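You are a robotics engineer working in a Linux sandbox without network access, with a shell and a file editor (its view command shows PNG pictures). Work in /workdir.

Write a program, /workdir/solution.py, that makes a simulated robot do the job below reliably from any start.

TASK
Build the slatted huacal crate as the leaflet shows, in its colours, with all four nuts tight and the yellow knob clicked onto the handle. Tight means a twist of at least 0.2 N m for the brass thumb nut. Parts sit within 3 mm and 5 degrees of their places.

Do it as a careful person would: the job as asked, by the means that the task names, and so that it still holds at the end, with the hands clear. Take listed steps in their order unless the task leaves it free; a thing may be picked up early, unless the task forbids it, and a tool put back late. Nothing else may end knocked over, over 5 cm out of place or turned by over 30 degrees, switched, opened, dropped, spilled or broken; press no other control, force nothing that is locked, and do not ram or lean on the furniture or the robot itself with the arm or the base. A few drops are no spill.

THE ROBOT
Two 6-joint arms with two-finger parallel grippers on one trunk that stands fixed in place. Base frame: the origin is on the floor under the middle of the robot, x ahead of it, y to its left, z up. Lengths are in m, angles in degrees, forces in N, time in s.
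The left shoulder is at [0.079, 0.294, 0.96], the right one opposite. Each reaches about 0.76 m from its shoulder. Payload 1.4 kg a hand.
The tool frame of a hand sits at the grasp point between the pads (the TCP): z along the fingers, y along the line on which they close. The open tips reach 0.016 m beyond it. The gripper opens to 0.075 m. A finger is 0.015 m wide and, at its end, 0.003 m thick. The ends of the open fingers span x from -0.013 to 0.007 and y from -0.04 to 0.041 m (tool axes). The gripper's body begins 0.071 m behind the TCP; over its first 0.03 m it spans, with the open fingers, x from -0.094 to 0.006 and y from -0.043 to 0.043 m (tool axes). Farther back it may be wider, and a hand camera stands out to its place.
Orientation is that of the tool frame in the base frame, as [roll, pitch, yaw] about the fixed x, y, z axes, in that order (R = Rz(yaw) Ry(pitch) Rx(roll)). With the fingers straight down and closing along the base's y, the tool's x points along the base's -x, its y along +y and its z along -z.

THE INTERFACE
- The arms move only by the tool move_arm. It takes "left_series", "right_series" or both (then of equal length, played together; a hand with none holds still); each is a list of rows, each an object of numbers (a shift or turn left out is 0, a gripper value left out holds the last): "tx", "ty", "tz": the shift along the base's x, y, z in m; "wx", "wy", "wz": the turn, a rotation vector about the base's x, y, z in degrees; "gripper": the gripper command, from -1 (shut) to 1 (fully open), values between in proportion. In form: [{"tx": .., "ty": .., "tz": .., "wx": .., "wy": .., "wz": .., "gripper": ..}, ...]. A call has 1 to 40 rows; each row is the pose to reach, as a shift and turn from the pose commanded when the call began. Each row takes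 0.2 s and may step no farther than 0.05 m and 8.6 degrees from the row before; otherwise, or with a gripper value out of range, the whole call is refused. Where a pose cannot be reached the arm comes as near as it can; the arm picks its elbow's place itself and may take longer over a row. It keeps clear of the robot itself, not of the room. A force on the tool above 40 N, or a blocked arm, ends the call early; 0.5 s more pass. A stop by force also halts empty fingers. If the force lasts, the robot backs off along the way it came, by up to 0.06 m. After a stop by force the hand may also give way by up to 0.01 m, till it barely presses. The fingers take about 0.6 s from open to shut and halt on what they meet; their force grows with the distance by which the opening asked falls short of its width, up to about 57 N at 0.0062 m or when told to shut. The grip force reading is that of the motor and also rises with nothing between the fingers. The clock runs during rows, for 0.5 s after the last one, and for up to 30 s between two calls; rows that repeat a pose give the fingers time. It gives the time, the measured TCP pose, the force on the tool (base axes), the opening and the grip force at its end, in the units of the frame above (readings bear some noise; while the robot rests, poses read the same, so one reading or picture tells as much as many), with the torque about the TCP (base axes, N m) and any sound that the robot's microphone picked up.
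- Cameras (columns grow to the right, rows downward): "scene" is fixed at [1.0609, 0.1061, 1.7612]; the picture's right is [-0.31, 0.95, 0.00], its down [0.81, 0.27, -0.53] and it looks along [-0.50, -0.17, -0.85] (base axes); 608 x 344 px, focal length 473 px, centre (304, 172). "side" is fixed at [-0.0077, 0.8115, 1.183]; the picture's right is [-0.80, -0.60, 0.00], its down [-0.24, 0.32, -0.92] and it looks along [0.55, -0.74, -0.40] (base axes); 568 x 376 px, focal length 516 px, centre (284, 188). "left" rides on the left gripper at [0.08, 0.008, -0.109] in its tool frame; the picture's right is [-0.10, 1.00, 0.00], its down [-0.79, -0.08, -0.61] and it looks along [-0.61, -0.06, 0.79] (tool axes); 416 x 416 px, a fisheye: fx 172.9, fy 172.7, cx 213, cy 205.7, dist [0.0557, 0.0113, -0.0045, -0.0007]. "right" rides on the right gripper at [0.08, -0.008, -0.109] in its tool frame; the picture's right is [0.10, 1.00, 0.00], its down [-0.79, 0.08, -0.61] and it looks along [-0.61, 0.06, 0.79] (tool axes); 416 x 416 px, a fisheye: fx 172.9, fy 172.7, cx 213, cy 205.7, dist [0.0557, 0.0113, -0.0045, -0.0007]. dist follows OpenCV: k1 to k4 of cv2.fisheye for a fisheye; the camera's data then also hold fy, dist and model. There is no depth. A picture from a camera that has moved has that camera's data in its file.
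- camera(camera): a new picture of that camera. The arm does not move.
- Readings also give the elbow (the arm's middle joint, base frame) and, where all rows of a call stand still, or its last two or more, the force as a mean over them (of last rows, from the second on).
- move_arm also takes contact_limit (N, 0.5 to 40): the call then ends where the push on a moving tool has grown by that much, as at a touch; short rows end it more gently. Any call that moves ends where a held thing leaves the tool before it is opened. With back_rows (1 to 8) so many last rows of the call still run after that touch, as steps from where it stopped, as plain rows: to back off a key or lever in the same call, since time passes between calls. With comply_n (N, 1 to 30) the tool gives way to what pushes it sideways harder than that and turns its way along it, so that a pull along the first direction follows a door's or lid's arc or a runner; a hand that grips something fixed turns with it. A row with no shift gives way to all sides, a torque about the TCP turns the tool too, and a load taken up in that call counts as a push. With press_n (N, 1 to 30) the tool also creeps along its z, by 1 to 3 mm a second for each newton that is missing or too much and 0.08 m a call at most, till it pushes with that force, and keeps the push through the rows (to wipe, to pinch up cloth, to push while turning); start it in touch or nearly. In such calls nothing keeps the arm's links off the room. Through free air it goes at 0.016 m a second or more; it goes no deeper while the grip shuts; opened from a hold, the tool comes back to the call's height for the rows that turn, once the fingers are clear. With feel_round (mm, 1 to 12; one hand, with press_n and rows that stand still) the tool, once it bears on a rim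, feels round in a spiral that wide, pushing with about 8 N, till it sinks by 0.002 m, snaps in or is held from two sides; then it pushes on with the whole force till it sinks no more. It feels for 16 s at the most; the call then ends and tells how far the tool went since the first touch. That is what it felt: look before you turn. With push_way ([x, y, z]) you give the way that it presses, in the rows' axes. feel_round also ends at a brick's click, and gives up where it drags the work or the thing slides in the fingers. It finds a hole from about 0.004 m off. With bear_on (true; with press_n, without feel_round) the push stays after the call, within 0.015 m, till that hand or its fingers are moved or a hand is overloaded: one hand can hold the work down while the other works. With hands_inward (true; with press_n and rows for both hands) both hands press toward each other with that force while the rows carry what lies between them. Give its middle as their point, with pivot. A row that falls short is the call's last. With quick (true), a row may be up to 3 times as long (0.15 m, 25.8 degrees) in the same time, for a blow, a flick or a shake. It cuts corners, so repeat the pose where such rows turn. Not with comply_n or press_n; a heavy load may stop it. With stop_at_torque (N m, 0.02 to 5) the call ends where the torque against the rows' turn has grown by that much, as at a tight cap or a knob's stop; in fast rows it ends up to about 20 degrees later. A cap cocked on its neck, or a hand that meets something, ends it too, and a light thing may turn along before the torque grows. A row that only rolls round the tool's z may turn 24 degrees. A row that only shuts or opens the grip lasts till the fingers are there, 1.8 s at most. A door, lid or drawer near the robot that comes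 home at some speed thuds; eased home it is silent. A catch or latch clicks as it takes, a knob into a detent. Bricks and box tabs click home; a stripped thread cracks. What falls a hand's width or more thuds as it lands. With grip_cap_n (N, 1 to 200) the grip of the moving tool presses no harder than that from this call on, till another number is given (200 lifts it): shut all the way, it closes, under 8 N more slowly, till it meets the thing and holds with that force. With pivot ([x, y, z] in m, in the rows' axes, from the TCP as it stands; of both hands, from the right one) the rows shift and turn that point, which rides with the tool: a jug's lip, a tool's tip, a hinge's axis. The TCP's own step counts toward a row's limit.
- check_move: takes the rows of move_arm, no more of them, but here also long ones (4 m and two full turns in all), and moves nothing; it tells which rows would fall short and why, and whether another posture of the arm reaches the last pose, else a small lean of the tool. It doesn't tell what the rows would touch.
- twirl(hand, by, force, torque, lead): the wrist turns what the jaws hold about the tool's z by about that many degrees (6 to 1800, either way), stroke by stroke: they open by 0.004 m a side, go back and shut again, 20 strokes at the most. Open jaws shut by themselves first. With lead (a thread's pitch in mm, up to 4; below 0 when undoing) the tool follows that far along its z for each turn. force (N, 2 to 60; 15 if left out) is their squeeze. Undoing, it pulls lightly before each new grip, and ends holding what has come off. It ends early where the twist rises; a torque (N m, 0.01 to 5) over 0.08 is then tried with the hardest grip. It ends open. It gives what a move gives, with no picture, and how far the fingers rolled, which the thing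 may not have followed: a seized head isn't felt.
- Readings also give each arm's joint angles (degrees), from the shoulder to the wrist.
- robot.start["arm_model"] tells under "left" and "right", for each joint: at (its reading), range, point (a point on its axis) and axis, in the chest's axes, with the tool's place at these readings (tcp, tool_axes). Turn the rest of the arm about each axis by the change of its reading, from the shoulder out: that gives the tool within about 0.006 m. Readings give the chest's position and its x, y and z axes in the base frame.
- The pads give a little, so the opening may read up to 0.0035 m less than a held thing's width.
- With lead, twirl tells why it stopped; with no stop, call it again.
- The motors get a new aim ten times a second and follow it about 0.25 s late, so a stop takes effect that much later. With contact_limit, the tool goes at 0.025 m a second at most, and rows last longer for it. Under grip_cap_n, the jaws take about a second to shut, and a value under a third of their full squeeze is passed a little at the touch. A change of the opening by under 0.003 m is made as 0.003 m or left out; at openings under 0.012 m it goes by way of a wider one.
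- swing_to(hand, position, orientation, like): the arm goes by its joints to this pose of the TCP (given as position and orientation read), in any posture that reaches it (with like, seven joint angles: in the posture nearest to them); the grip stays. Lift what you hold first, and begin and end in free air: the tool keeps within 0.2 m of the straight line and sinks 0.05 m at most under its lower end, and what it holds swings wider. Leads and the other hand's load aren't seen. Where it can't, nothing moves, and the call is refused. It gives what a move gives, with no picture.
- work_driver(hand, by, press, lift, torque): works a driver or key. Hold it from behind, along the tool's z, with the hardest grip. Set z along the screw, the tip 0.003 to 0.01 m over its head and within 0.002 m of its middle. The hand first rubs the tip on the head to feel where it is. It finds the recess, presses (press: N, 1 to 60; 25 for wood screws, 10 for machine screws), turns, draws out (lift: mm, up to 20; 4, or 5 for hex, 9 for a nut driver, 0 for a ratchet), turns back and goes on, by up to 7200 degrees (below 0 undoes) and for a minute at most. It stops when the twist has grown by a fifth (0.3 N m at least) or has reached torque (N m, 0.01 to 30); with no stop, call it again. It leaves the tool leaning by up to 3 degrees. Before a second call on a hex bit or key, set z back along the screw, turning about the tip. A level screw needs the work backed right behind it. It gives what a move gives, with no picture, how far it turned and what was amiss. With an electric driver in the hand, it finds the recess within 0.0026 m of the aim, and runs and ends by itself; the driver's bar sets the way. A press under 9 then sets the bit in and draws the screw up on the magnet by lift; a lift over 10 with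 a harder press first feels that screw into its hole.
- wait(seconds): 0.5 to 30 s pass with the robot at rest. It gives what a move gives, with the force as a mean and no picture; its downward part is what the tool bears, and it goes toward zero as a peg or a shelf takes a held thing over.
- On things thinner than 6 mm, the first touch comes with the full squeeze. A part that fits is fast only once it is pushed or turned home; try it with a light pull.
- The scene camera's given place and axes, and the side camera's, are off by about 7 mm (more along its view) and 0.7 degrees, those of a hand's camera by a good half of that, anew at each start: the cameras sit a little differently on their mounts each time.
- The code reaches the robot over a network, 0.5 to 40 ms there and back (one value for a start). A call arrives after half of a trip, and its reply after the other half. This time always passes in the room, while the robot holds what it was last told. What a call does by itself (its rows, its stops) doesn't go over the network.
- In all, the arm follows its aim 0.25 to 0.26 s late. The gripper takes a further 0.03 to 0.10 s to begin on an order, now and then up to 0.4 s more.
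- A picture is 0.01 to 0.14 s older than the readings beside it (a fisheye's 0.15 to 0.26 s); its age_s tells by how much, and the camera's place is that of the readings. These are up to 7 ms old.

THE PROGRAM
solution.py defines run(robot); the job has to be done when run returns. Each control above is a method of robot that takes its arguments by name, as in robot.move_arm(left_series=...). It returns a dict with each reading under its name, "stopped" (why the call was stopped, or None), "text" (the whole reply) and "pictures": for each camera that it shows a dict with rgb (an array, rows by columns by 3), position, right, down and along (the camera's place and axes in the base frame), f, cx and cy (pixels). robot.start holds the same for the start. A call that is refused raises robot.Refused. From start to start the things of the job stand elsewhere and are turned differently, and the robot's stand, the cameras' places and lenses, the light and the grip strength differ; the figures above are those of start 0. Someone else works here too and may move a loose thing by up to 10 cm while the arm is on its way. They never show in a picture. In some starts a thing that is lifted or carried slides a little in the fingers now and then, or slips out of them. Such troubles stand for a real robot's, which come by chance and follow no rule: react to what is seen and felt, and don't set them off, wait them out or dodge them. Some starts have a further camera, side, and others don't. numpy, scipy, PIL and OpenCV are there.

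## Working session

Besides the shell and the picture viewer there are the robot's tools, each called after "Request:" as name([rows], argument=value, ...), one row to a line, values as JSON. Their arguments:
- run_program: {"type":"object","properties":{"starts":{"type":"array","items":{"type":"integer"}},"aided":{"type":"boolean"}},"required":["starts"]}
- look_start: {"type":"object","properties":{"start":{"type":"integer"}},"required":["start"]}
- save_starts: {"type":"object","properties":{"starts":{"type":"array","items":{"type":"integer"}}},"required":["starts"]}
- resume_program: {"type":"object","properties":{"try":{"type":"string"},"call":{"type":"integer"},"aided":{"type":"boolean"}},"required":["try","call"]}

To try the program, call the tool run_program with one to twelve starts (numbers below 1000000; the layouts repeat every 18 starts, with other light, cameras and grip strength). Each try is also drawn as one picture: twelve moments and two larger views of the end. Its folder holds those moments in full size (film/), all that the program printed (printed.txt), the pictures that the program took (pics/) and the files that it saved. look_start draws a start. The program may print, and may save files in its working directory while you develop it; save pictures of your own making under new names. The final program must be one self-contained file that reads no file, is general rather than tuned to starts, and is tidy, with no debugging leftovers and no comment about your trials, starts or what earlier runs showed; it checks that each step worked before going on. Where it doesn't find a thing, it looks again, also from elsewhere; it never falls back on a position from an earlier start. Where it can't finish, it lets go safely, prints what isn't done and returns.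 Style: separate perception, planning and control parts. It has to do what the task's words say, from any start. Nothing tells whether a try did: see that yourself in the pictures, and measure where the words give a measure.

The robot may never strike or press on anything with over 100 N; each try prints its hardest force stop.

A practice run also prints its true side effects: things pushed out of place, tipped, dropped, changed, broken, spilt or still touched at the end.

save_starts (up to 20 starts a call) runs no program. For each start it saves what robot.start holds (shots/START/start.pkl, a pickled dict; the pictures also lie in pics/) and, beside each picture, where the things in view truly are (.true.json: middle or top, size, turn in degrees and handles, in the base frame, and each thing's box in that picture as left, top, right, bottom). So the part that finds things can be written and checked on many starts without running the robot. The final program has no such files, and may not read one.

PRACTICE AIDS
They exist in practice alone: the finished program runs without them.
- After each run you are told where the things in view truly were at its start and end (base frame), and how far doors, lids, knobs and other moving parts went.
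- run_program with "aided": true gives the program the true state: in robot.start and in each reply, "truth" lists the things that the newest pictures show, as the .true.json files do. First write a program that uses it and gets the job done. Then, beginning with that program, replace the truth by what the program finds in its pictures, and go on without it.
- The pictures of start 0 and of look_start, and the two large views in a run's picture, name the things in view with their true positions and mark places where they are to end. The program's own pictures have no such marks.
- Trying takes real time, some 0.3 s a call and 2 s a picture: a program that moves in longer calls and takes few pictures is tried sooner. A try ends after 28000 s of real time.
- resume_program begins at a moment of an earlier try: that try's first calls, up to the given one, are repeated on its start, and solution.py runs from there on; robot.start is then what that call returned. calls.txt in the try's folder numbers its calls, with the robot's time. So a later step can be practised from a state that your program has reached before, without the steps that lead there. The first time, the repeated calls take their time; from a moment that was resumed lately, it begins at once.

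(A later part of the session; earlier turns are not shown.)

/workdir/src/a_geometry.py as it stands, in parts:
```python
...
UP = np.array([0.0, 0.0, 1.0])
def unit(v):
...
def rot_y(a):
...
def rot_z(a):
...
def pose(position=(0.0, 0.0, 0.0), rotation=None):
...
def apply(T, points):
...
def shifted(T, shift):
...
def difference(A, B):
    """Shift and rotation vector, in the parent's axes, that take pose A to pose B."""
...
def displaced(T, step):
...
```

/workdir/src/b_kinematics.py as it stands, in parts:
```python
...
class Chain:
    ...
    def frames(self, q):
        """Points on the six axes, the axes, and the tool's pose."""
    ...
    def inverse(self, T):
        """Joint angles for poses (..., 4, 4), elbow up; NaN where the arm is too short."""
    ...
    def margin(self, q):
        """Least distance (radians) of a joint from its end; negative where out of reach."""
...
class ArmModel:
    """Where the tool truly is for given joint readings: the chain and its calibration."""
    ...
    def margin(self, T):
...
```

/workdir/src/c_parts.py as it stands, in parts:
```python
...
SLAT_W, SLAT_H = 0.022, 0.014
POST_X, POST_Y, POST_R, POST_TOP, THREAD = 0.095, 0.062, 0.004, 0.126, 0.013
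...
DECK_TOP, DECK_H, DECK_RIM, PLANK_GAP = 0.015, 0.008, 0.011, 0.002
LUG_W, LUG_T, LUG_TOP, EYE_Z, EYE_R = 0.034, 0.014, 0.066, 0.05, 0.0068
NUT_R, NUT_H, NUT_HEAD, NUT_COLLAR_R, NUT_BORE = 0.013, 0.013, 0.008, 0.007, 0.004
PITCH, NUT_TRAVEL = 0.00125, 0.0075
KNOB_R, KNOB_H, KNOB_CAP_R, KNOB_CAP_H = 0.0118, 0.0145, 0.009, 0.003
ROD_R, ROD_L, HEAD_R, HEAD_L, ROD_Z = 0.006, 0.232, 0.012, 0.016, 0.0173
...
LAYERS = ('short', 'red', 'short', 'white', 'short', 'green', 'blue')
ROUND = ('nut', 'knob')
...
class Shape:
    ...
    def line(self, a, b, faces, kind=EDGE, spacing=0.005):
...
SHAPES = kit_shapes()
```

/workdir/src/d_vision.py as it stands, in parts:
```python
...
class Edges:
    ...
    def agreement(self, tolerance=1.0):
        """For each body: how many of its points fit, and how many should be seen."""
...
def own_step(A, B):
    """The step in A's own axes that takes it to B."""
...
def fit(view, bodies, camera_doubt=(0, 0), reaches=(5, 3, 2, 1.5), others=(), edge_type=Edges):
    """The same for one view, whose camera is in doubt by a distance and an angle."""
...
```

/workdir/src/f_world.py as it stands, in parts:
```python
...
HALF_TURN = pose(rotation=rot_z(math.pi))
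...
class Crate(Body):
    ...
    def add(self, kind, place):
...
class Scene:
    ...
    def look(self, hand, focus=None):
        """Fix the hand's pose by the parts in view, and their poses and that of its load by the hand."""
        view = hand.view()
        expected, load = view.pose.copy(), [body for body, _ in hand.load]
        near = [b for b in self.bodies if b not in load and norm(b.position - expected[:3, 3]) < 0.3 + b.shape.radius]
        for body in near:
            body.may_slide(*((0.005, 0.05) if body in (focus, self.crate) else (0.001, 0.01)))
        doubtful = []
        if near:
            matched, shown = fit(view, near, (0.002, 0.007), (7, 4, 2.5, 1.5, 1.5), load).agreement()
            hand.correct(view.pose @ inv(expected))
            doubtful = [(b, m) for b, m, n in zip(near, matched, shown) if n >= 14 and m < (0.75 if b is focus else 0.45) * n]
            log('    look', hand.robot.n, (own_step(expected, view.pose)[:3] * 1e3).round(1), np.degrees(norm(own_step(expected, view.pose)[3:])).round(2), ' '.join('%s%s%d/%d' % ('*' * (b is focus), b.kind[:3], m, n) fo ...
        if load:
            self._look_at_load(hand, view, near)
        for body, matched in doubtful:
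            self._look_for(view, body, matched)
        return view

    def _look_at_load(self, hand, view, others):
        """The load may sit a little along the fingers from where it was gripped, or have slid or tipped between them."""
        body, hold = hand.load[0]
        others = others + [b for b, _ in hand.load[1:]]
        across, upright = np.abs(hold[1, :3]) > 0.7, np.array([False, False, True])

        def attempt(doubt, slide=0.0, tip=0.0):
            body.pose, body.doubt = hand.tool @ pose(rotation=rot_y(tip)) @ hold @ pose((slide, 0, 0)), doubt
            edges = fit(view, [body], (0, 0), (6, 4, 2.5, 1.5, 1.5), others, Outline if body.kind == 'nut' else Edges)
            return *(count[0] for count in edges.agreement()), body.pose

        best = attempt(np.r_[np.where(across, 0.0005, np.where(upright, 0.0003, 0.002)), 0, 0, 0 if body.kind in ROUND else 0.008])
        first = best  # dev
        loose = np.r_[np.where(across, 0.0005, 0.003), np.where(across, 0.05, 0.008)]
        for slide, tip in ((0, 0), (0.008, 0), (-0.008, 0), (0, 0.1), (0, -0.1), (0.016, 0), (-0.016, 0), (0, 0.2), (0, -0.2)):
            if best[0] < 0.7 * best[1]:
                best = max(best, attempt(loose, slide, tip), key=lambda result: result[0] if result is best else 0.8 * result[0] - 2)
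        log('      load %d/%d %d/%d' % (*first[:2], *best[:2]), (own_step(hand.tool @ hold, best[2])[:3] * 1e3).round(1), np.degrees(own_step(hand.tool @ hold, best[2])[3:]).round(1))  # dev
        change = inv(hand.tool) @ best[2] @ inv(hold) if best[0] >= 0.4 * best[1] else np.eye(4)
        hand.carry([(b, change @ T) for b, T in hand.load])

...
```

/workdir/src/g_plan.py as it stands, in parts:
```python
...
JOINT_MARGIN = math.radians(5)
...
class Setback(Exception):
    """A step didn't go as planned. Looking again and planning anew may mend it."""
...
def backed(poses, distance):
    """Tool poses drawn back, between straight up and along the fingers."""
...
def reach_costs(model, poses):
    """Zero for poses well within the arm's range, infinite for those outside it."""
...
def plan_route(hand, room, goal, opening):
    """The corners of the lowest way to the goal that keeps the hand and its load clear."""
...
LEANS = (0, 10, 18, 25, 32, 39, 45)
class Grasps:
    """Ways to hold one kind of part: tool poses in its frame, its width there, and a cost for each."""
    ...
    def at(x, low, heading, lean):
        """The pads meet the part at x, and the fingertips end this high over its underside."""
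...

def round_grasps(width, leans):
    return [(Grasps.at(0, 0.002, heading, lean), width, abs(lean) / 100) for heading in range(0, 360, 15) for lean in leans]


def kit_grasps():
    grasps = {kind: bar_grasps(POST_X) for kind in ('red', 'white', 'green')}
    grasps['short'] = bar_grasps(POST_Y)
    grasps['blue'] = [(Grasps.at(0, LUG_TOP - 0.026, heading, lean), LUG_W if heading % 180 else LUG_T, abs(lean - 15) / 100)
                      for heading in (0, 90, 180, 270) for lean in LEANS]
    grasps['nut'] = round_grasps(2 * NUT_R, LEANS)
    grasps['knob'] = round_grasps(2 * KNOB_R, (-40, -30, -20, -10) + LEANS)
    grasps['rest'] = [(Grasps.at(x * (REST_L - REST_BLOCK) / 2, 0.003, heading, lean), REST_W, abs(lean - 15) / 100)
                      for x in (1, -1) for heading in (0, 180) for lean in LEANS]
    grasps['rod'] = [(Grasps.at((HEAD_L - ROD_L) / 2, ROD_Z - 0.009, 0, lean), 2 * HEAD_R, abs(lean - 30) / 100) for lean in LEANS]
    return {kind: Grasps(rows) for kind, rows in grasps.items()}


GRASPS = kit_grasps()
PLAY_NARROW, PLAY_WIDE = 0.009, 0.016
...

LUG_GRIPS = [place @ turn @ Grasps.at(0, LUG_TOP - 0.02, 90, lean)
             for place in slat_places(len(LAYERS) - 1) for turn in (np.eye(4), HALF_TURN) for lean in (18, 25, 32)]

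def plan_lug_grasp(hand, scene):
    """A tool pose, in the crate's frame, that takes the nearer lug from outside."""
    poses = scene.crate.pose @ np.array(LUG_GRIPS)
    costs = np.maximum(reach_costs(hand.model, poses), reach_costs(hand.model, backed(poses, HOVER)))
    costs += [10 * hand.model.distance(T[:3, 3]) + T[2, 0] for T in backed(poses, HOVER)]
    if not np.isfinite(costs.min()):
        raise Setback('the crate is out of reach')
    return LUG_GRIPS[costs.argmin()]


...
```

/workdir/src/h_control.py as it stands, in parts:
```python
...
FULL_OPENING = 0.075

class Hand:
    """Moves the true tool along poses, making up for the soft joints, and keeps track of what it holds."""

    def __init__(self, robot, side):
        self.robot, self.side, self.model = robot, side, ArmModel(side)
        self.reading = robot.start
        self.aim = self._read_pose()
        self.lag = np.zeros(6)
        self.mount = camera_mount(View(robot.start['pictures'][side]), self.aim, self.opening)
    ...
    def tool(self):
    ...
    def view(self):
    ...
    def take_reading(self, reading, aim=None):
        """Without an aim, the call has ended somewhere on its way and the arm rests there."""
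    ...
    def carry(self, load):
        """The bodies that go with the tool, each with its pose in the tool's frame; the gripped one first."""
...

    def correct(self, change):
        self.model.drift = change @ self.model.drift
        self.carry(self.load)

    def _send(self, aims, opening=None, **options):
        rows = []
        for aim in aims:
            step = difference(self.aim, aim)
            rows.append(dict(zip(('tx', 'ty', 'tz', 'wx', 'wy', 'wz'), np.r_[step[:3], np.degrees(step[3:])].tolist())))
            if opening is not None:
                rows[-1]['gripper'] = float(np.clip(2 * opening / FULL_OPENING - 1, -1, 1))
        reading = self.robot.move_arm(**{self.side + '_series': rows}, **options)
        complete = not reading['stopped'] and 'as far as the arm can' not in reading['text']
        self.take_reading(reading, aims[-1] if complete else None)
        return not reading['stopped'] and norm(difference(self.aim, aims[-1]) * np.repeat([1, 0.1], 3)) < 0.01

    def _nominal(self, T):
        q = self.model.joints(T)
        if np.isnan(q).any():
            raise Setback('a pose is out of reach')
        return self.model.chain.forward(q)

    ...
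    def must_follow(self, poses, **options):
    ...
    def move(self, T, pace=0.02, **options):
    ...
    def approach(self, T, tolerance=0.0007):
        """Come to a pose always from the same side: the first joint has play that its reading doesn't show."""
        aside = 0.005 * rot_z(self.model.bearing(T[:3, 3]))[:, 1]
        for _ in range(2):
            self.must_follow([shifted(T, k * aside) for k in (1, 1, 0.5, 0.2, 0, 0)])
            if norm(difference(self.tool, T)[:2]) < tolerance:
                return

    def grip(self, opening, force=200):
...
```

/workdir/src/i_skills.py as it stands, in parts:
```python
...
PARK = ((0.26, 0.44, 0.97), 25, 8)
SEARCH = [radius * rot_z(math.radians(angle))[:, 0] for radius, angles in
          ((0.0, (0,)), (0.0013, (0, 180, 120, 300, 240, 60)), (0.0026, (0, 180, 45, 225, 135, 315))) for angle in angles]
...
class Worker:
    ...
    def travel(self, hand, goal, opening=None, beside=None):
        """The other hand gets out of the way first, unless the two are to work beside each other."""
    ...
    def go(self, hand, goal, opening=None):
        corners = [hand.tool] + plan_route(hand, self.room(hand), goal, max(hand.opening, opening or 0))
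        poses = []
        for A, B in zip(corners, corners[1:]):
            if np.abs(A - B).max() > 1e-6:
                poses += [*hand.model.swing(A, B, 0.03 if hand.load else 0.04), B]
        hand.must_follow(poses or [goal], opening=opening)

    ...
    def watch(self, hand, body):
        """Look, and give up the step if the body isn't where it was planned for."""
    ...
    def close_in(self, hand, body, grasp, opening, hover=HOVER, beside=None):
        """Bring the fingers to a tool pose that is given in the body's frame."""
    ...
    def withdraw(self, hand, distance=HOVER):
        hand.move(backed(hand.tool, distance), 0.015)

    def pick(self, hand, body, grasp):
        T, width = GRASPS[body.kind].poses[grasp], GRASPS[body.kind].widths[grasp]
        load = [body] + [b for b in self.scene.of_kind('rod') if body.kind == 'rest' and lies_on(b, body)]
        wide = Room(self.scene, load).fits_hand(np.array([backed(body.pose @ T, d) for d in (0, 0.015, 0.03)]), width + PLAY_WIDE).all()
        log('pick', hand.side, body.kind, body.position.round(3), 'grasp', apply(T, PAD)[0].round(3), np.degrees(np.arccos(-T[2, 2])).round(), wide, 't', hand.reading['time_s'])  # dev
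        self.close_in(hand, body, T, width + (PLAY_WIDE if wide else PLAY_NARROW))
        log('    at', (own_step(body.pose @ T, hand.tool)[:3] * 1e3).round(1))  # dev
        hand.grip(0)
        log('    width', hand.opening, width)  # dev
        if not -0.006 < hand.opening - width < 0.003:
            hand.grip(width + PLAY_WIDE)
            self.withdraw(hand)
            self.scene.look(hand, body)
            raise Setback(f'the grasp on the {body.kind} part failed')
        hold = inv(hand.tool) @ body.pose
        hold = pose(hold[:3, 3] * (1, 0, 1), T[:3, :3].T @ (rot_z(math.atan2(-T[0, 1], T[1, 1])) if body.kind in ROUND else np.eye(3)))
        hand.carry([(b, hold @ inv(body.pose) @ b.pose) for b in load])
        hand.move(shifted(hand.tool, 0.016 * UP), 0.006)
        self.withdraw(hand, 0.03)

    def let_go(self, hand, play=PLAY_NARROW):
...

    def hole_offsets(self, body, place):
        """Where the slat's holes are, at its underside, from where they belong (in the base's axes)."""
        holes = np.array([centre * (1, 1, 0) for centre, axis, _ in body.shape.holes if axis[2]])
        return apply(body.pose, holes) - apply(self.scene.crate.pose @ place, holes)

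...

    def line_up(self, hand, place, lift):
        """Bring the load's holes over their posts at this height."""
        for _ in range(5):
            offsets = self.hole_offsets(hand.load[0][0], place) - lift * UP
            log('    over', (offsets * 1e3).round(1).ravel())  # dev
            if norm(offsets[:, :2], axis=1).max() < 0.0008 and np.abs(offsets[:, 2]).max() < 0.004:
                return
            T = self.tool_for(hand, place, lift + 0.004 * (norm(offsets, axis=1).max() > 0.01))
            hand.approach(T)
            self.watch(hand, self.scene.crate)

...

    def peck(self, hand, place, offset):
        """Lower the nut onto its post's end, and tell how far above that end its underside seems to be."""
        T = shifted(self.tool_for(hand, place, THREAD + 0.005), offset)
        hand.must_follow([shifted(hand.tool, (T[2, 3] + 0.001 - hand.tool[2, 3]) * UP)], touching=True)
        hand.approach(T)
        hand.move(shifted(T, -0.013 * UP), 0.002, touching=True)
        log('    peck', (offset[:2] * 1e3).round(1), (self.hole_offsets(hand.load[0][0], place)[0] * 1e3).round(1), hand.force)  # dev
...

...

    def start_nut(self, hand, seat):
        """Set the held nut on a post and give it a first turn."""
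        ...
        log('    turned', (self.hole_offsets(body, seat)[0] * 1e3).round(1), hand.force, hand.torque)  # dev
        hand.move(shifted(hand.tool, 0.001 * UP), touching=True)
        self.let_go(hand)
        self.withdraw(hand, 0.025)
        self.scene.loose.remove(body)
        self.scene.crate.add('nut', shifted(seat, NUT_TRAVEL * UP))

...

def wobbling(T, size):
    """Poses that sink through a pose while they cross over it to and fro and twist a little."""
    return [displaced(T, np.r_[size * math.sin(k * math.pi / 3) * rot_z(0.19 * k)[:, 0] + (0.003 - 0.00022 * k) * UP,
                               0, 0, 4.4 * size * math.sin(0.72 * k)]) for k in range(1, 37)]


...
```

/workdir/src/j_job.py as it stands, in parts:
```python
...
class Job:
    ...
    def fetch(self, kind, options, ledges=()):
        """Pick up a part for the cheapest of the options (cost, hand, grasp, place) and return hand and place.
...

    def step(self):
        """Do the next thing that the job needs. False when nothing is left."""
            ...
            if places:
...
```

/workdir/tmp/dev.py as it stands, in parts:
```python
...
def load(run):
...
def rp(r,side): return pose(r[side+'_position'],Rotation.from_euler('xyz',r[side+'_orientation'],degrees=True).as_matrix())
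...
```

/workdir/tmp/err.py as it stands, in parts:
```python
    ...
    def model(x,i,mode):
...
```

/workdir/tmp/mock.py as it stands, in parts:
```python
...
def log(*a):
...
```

View /workdir/tmp/a.png

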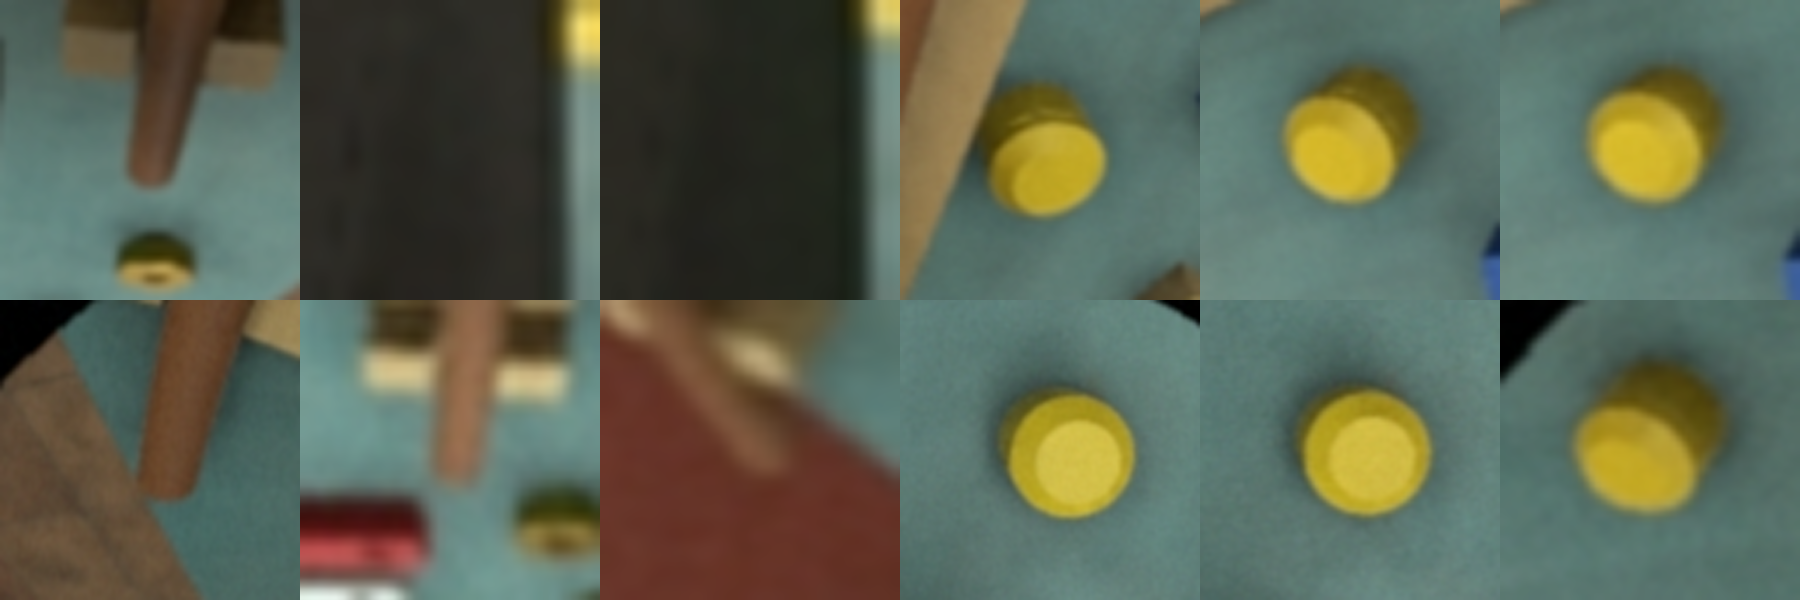

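```bash
cd /workdir; cat > tmp/n4.py <<'E'
exec(open('/workdir/tmp/dev.py').read())
for run,side in (('011_start9','left'),('011_start0','right')):
    L=load(run); ch=ArmModel(side).chain; aim=rp(L[0][3],side); X=[];Y=[]
    for n,name,kw,r in L[1:]:
        if name!='move_arm' or side+'_series' not in kw: continue
        if r['stopped'] or 'as far as' in r['text']: print('stop',n); break
        l=kw[side+'_series'][-1]; aim=displaced(aim,np.r_[[l[k] for k in('tx','ty','tz')],np.radians([l[k] for k in('wx','wy','wz')])])
        q=ch.inverse(rp(r,side)); p,a,T=ch.frames(q)
        J=np.vstack([np.cross(a,T[:3,3]-p).T,a.T])
        X.append(ch.inverse(aim)-q); Y.append(-J.T@np.r_[r[side+'_force'],r[side+'_torque']])
    X=np.array(X);Y=np.array(Y); ok=np.isfinite(X).all(1); X=X[ok];Y=Y[ok]; print(len(X))
    for j in range(6):
        k=np.polyfit(X[:,j],Y[:,j],1); print(j,k.round(2),'r %.2f'%np.corrcoef(X[:,j],Y[:,j])[0,1],'sd dq deg %.2f tau %.2f'%(np.degrees(X[:,j].std()),Y[:,j].std()))
E
python3 tmp/n4.py
```

```text
237
0 [7.53 0.02] r 0.09 sd dq deg 0.15 tau 0.22
1 [12.2   0.01] r 0.23 sd dq deg 0.38 tau 0.36
2 [8.55 0.01] r 0.13 sd dq deg 0.40 tau 0.44
3 [6.6  0.02] r 0.17 sd dq deg 0.45 tau 0.30
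4 [ 2.05 -0.01] r 0.10 sd dq deg 0.25 tau 0.09
5 [-0.31  0.  ] r -0.03 sd dq deg 0.22 tau 0.05
294
0 [19.27  0.02] r 0.22 sd dq deg 0.16 tau 0.25
1 [25.65 -0.02] r 0.36 sd dq deg 0.46 tau 0.57
2 [25.95  0.11] r 0.42 sd dq deg 0.49 tau 0.53
3 [-2.76 -0.01] r -0.07 sd dq deg 0.46 tau 0.30
4 [ 0.72 -0.01] r 0.03 sd dq deg 0.25 tau 0.09
5 [ 0.96 -0.  ] r 0.07 sd dq deg 0.20 tau 0.05
```

```bash
cd /workdir; python3 - <<'E'
p='src/h_control.py'; s=open(p).read()
a=s.index('    def _send('); b=s.index('    def _nominal(')
s=s[:a]+'''    def rows(self, aims, opening=None):
        rows = []
        for aim in aims:
            step = difference(self.aim, aim)
            rows.append(dict(zip(('tx', 'ty', 'tz', 'wx', 'wy', 'wz'), np.r_[step[:3], np.degrees(step[3:])].tolist())))
            if opening is not None:
                rows[-1]['gripper'] = float(np.clip(2 * opening / FULL_OPENING - 1, -1, 1))
        return {self.side + '_series': rows}

    def _send(self, aims, opening=None, **options):
        reading = self.robot.move_arm(**self.rows(aims, opening), **options)
        self.take_reading(reading, aims[-1] if ran_through(reading) else None)
        return not reading['stopped'] and norm(difference(self.aim, aims[-1]) * np.repeat([1, 0.1], 3)) < 0.01

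'''+s[b:]
s=s.replace('''class Hand:''','''def ran_through(reading):
    return not reading['stopped'] and 'as far as the arm can' not in reading['text']


def move_together(hands, aims):
    """Take both hands' commands evenly to new poses in the same time."""
    steps = [difference(hand.aim, aim) for hand, aim in zip(hands, aims)]
    count = min(30, max(len(line(hand.aim, aim, 0.008, 0.03)) for hand, aim in zip(hands, aims)))
    series = {}
    for hand, step in zip(hands, steps):
        series.update(hand.rows([displaced(hand.aim, step * min(1, k / count)) for k in range(1, count + 3)]))
    reading = hands[0].robot.move_arm(**series)
    for hand, aim in zip(hands, aims):
        hand.take_reading(reading, aim if ran_through(reading) else None)
    return reading


class Hand:''')
s=s.replace("aside = 0.005 * rot_z(","aside = 0.005 * self.model.sign * rot_z(")
s=s.replace('''    def correct(self, change):
        self.model.drift = change @ self.model.drift
''','''    def correct(self, change=None):
        """Add what a picture says about the tool's pose here, or forget all that on leaving for elsewhere."""
        self.model.drift = np.eye(4) if change is None else change @ self.model.drift
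''')
open(p,'w').write(s)

p='src/f_world.py'; s=open(p).read()
s=s.replace('''        doubtful = []
        if near:
            matched, shown = fit(view, near, (0.002, 0.007), (7, 4, 2.5, 1.5, 1.5), load).agreement()
            hand.correct(view.pose @ inv(expected))
            doubtful = [(b, m) for b, m, n in zip(near, matched, shown) if n >= 14 and m < (0.75 if b is focus else 0.45) * n]
            log('    look', hand.robot.n, (own_step(expected, view.pose)[:3] * 1e3).round(1), np.degrees(norm(own_step(expected, view.pose)[3:])).round(2), ' '.join('%s%s%d/%d' % ('*' * (b is focus), b.kind[:3], m, n) for b, m, n in zip(near, matched, shown) if b in (focus, self.crate) or b in dict(doubtful)))  # dev
''','''        doubtful = []
        note = ''  # dev
        for group, camera_doubt in (([b for b in near if b.kind not in ROUND], (0.002, 0.007)), ([b for b in near if b.kind in ROUND], (0, 0))):
            if group:
                others = load + [b for b in near if b not in group]
                matched, shown = fit(view, group, camera_doubt, (7, 4, 2.5, 1.5, 1.5), others).agreement()
                doubtful += [(b, m) for b, m, n in zip(group, matched, shown) if n >= 14 and m < (0.75 if b is focus else 0.45) * n]
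                note += ''.join(' %s%s%d/%d' % ('*' * (b is focus), b.kind[:3], m, n) for b, m, n in zip(group, matched, shown) if b in (focus, self.crate) or b in dict(doubtful))  # dev
        hand.correct(view.pose @ inv(expected))
        log('    look', hand.robot.n, (own_step(expected, view.pose)[:3] * 1e3).round(1), np.degrees(norm(own_step(expected, view.pose)[3:])).round(2), note)  # dev
''')
s=s.replace('''        best = attempt(np.r_[np.where(across, 0.0005, np.where(upright, 0.0003, 0.002)), 0, 0, 0 if body.kind in ROUND else 0.008])
        first = best  # dev
        loose = np.r_[np.where(across, 0.0005, 0.003), np.where(across, 0.05, 0.008)]
''','''        tight = np.r_[np.where(across, 0.0005, np.where(upright, 0.0003, 0.002)), 0, 0, 0 if body.kind in ROUND else 0.008]
        loose = np.r_[np.where(across, 0.0005, 0.003), np.where(across, 0.05, 0.008)]
        best = attempt(np.array([0.0005, 0.0007, 0.002, 0, 0.015, 0.008]) if body.kind == 'rod' else tight)
        first = best  # dev
''')
open(p,'w').write(s)

p='src/c_parts.py'; s=open(p).read()
s=s.replace("0.00125, 0.0075","0.00125, 0.007")
s+='''

def leads(kind):
    """The points of a part that go ahead when it is fitted, and axes whose z points back along its way."""
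    if kind == 'rod':
        return np.array([(ROD_L / 2, 0, ROD_Z)]), rot_y(-math.pi / 2)
    return np.array([centre * (1, 1, 0) for centre, axis, _ in SHAPES[kind].holes if axis[2]] or [np.zeros(3)]), np.eye(3)
'''
open(p,'w').write(s)

p='src/g_plan.py'; s=open(p).read()
s=s.replace("def round_grasps(width, leans):\n    return [(Grasps.at(0, 0.002, heading, lean)","def round_grasps(width, low, leans):\n    return [(Grasps.at(0, low, heading, lean)")
s=s.replace("round_grasps(2 * NUT_R, LEANS)","round_grasps(2 * NUT_R, 0.002, LEANS)").replace("round_grasps(2 * KNOB_R, (-40, -30, -20, -10) + LEANS)","round_grasps(2 * KNOB_R, 0.0035, (-38, -30, -22) + LEANS)")
s=s.replace("Grasps.at((HEAD_L - ROD_L) / 2, ROD_Z - 0.009, 0, lean), 2 * HEAD_R, abs(lean - 30) / 100)","Grasps.at((HEAD_L - ROD_L) / 2 - 0.002, ROD_Z - 0.008, 0, lean), 2 * HEAD_R, abs(lean - 39) / 100)")
s=s.replace('''LUG_GRIPS = [''','''EYE_HEIGHT, LUG_FACE = DECK_TOP + (len(LAYERS) - 1) * SLAT_H + EYE_Z, POST_X + LUG_T / 2
ROD_SEATS = [turn @ pose((ROD_L / 2 - HEAD_L - LUG_FACE, 0, EYE_HEIGHT - ROD_Z)) for turn in (np.eye(4), HALF_TURN)]
KNOB_SEAT = inv(ROD_SEATS[0]) @ pose((LUG_FACE, 0, EYE_HEIGHT), [(0, 0, 1), (0, -1, 0), (1, 0, 0)])
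SPIGOT = ROD_L - HEAD_L - 2 * LUG_FACE
LUG_GRIPS = [''')
s=s.replace('''def plan_lug_grasp(''','''def sliding_cost(model, seat, kind, hold, length):
    """What it costs to bring a part to its seat along its axis from this far away."""
    back = leads(kind)[1][:, 2]
    return reach_costs(model, np.array([seat @ pose(gap * back) @ inv(hold) for gap in np.linspace(0, length, 5)])).max()


def round_hold(grasp):
    """The pose of a round part in the tool's frame, turned about its own axis to face as the hand does."""
    return inv(grasp) @ pose(rotation=rot_z(math.atan2(-grasp[0, 1], grasp[1, 1])))


def plan_lug_grasp(''')
open(p,'w').write(s)

p='src/i_skills.py'; s=open(p).read()
s=s.replace('''        corners = [hand.tool] + plan_route(''','''        if norm(goal[:3, 3] - hand.tool[:3, 3]) > 0.08:
            hand.correct()
        corners = [hand.tool] + plan_route(''')
s=s.replace('''        hand.move(backed(hand.tool, distance), 0.015)
''','''        for T in (backed(hand.tool, share * distance) for share in (1, 0.7, 0.4)):
            if hand.model.margin(T) > JOINT_MARGIN / 2:
                return hand.move(T, 0.015)
''')
s=s.replace('''        hold = inv(hand.tool) @ body.pose
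        hold = pose(hold[:3, 3] * (1, 0, 1), T[:3, :3].T @ (rot_z(math.atan2(-T[0, 1], T[1, 1])) if body.kind in ROUND else np.eye(3)))
''','''        hold = pose(apply(inv(hand.tool), body.position) * (1, 0, 1), (round_hold(T) if body.kind in ROUND else inv(T))[:3, :3])
''')
a=s.index('    def hole_offsets('); b=s.index('    def line_up(')
s=s[:a]+'''    def offsets(self, body, place):
        """How far the part's leading points are from where they belong: two ways across its way, and back along it."""
        points, axes = leads(body.kind)
        return (apply(inv(self.scene.crate.pose @ place) @ body.pose, points) - points) @ axes

    def tool_for(self, hand, place, gap, aside=(0, 0)):
        """The tool's pose that holds its load this far short of a place on the crate."""
        return self.scene.crate.pose @ place @ pose(leads(hand.load[0][0].kind)[1] @ (*aside, gap)) @ inv(hand.hold)

'''+s[b:]
s=s.replace('self.hole_offsets(','self.offsets(')
a=s.index('    def peck('); b=s.index('    def start_nut(')
s=s[:a]+'''    def peck(self, hand, place, rim, aside, depth=0.008):
        """Push the load lightly against a rim, and tell how far short of it the load seems to stop."""
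        body = hand.load[0][0]
        gap, T = self.offsets(body, place)[0, 2], self.tool_for(hand, place, rim + 0.005, aside)
        back = unit(T[:3, 3] - self.tool_for(hand, place, rim, aside)[:3, 3])
        hand.must_follow([shifted(hand.tool, (rim + 0.006 - gap) * back)], touching=True)
        hand.approach(T)
        hand.move(shifted(T, -(0.005 + depth) * back), 0.002, touching=True)
        log('    peck', (np.array(aside) * 1e3).round(1), ((self.offsets(body, place)[0] - rim * UP) * 1e3).round(1), hand.force)  # dev
        return self.offsets(body, place)[0, 2] - rim

    def find_post(self, hand, place):
        """A first touch beside the bore tells how low the nut hangs; then try here and there till it sinks."""
        crate, body = self.scene.crate, hand.load[0][0]
        for _ in range(3):
            self.watch(hand, crate)
            self.line_up(hand, place, THREAD + 0.006)
            height = self.peck(hand, place, THREAD, (0, 0.005))
            sight = body.position + NUT_H / 2 * UP - (hand.tool @ hand.mount)[:3, 3]
            hand.carry([(body, inv(hand.tool) @ shifted(body.pose, -np.clip(height, -0.005, 0.007) * sight / sight[2]))])
            hand.move(shifted(hand.tool, 0.008 * UP), 0.004)
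            hand.approach(self.tool_for(hand, place, THREAD + 0.006))
            self.watch(hand, crate)
            if any(self.peck(hand, place, THREAD, aside) < -0.0027 for aside in SEARCH):
                return
            hand.move(shifted(hand.tool, 0.012 * UP), 0.004)
        raise Setback('a nut would not go on its post')

'''+s[b:]
s=s.replace("SEARCH = [radius * rot_z(math.radians(angle))[:, 0]","SEARCH = [radius * rot_z(math.radians(angle))[:2, 0]")
s=s.replace('''        hand.move(shifted(hand.tool, 0.001 * UP), touching=True)
        self.let_go(hand)
        self.withdraw(hand, 0.025)
''','''        hand.move(shifted(hand.tool, 0.001 * UP), touching=True)
        self.let_go(hand)
        hand.move(shifted(hand.tool, 0.018 * UP), 0.01)
''')
s=s.replace('''

def wobbling(''','''
    # ---- the handle ----

    def pass_eye(self, hand, place, rim):
        """Try the load here and there till it goes past a rim; the pictures tell, for the crate may give way instead."""
        body = hand.load[0][0]
        self.line_up(hand, place, rim + 0.006)
        for aside in SEARCH * 2:
            self.peck(hand, place, rim, 1.3 * aside, 0.012)
            self.watch(hand, self.scene.crate)
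            log('      seen', ((self.offsets(body, place)[0] - rim * UP) * 1e3).round(1))  # dev
            if self.offsets(body, place)[0, 2] < rim - 0.005:
                return
        raise Setback(f'the {body.kind} would not go in')

    def insert_rod(self, hand, seat):
        crate, body = self.scene.crate, hand.load[0][0]
        log('rod', hand.side, 't', hand.reading['time_s'])  # dev
        self.travel(hand, self.tool_for(hand, seat, ROD_L - HEAD_L + 0.025))
        self.watch(hand, crate)
        self.pass_eye(hand, seat, ROD_L - HEAD_L)
        for gap in (0.15, 0.09, SPIGOT + LUG_T + 0.012):
            hand.move(self.tool_for(hand, seat, gap), 0.01)
            self.watch(hand, crate)
            log('      at', (self.offsets(body, seat)[0] * 1e3).round(1), hand.force)  # dev
        self.pass_eye(hand, seat, SPIGOT + LUG_T)
        hand.move(self.tool_for(hand, seat, -0.004), 0.004, touching=True)
        self.watch(hand, crate)
        log('      home', (self.offsets(body, seat)[0] * 1e3).round(1), hand.force)  # dev
        self.let_go(hand)
        self.scene.loose.remove(body)
        crate.add('rod', seat)
        self.withdraw(hand)

    def click_on(self, hand, helper, rod_seat, grasp):
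        """Push the held knob on the rod's tip while the other hand pushes against it at the rod's head."""
        crate, body, seat = self.scene.crate, hand.load[0][0], rod_seat @ KNOB_SEAT
        log('knob', hand.side, 't', hand.reading['time_s'])  # dev
        self.close_in(helper, crate, rod_seat @ grasp @ pose((0, 0, -0.001)), 2 * HEAD_R + PLAY_WIDE)
        helper.grip(0)
        log('    head', helper.opening)  # dev
        along = (crate.pose @ rod_seat)[:3, 0]
        helper.move(shifted(helper.tool, 0.005 * along), 0.003, touching=True)
        self.travel(hand, self.tool_for(hand, seat, SPIGOT + 0.02), beside=helper)
        self.watch(hand, crate)
        self.line_up(hand, seat, SPIGOT + 0.006)


def wobbling(''')
open(p,'w').write(s)

p='src/j_job.py'; s=open(p).read()
s=s.replace('''    def step(self):''','''    def add_rod(self):
        crate, grasps = self.scene.crate, GRASPS['rod']
        options = [(sliding_cost(hand.model, crate.pose @ seat, 'rod', inv(T), ROD_L + 0.01) + 3 * grasps.costs[g], hand, g, seat)
                   for hand in self.hands for seat in ROD_SEATS for g, T in enumerate(grasps.poses) if grasps.costs[g] < 0.1
                   and (crate.pose @ seat)[1, 0] * hand.model.sign < 0]
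        taken = self.fetch('rod', [option for option in options if np.isfinite(option[0])])
        if taken:
            self.worker.insert_rod(*taken)

    def add_knob(self, rod_seat):
        crate, grasps = self.scene.crate, GRASPS['knob']
        hand, helper = self.hands[::1 if (crate.pose @ rod_seat)[1, 0] > 0 else -1]
        options = [(sliding_cost(hand.model, crate.pose @ rod_seat @ KNOB_SEAT, 'knob', round_hold(T), SPIGOT + 0.03), hand, g, None)
                   for g, T in enumerate(grasps.poses) if round_hold(T)[2, 0] < -0.3]
        if self.fetch('knob', [option for option in options if np.isfinite(option[0])]):
            self.worker.click_on(hand, helper, rod_seat, GRASPS['rod'].poses[-1])
            return hand, helper

    def step(self):''')
open(p,'w').write(s)
E
cat tmp/mock.py | head -60
```

```text
exec(open('/workdir/tmp/dev.py').read())
LOG=[]
def log(*a):
    if not str(a[0]).startswith('    '): LOG.append(a)
class MH(Hand):
    def __init__(s,side):
        s.side=side; s.model=ArmModel(side); s.load=[]; s.lag=np.zeros(6); s.reading={'time_s':0,'stopped':None}; s.w=0; s.aim=None; s.robot=None
    def _read_pose(s): return s.aim
    opening=property(lambda s:s.w)
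    def _send(s,aims,opening=None,**kw):
        for a in aims:
            if s.model.chain.margin(s.model.chain.inverse(a))<-.1: LOG.append(('LIMIT',np.degrees(s.model.chain.inverse(a)).round()))
        s.aim=aims[-1]; s.reading['time_s']+=len(aims)*.2+.5; s.carry(s.load)
        if opening is not None: s.w=opening or (getattr(s,'next_w',0) if 'grip_cap_n' in kw else 0)
        return True
class MW(Worker):
    def pick(s,hand,body,g): hand.next_w=GRASPS[body.kind].widths[g]-.002; super().pick(hand,body,g)
    def pull_floor(s,hand,*a): hand.next_w=.006; super().pull_floor(hand,*a)
Scene.look=lambda s,h,f=None:None
def scene_of(s):
    d=pickle.load(open('/workdir/tmp/scenes.pkl','rb'))[s]; H=[MH('left'),MH('right')]
    for h,e in zip(H,d['errors']): h.model.set_errors(e); h.aim=h._nominal(mirrored(h,*PARK))
    return Scene([Body(k,T) for k,T in d['bodies']],d['table'],d['other']),H
def brief(a):
    if a[0]=='pick': return '%s:%s(%d,%d)'%(a[1][0],a[2],a[5]*1e3,a[6])
    if a[0]=='put': return '>%.2f,%.2f'%tuple(a[3][:2])
    if a[0]=='pull': return 'PULL%s%d'%(a[1][0],np.linalg.norm(a[3])*100)
    if a[0]=='drag': return 'DRAG%s-%s%d'%(a[1][0],a[2],np.linalg.norm(a[4])*100)
    if a[0]=='thread': return '#'
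    return ' '.join(map(str,a))
if __name__=='__main__':
    exec(open('/workdir/tmp/lay.py').read().split("if __name__")[0].split('\n',1)[1]); ims=[]
    for s in map(int,sys.argv[1:]):
        sc,H=scene_of(s); J=Job(H,sc); J.worker=MW(H,sc); LOG.clear(); t=time.time(); ims.append(plan_img(sc.bodies)); shown=False
        try:
            for k in range(60):
                if not J.step(): break
                if sc.crate.parts and not shown: ims.append(plan_img(sc.bodies)); shown=True
        except Setback as e: LOG.append(('SETBACK',e))
        if not shown: ims.append(plan_img(sc.bodies))
        ims.append(plan_img(sc.bodies))
        print(s,'cpu %.0f robot %.0f'%(time.time()-t,sum(h.reading['time_s'] for h in H)),' '.join(map(brief,LOG)))
    mont(ims,'/workdir/tmp/a.png',3,.8)
```

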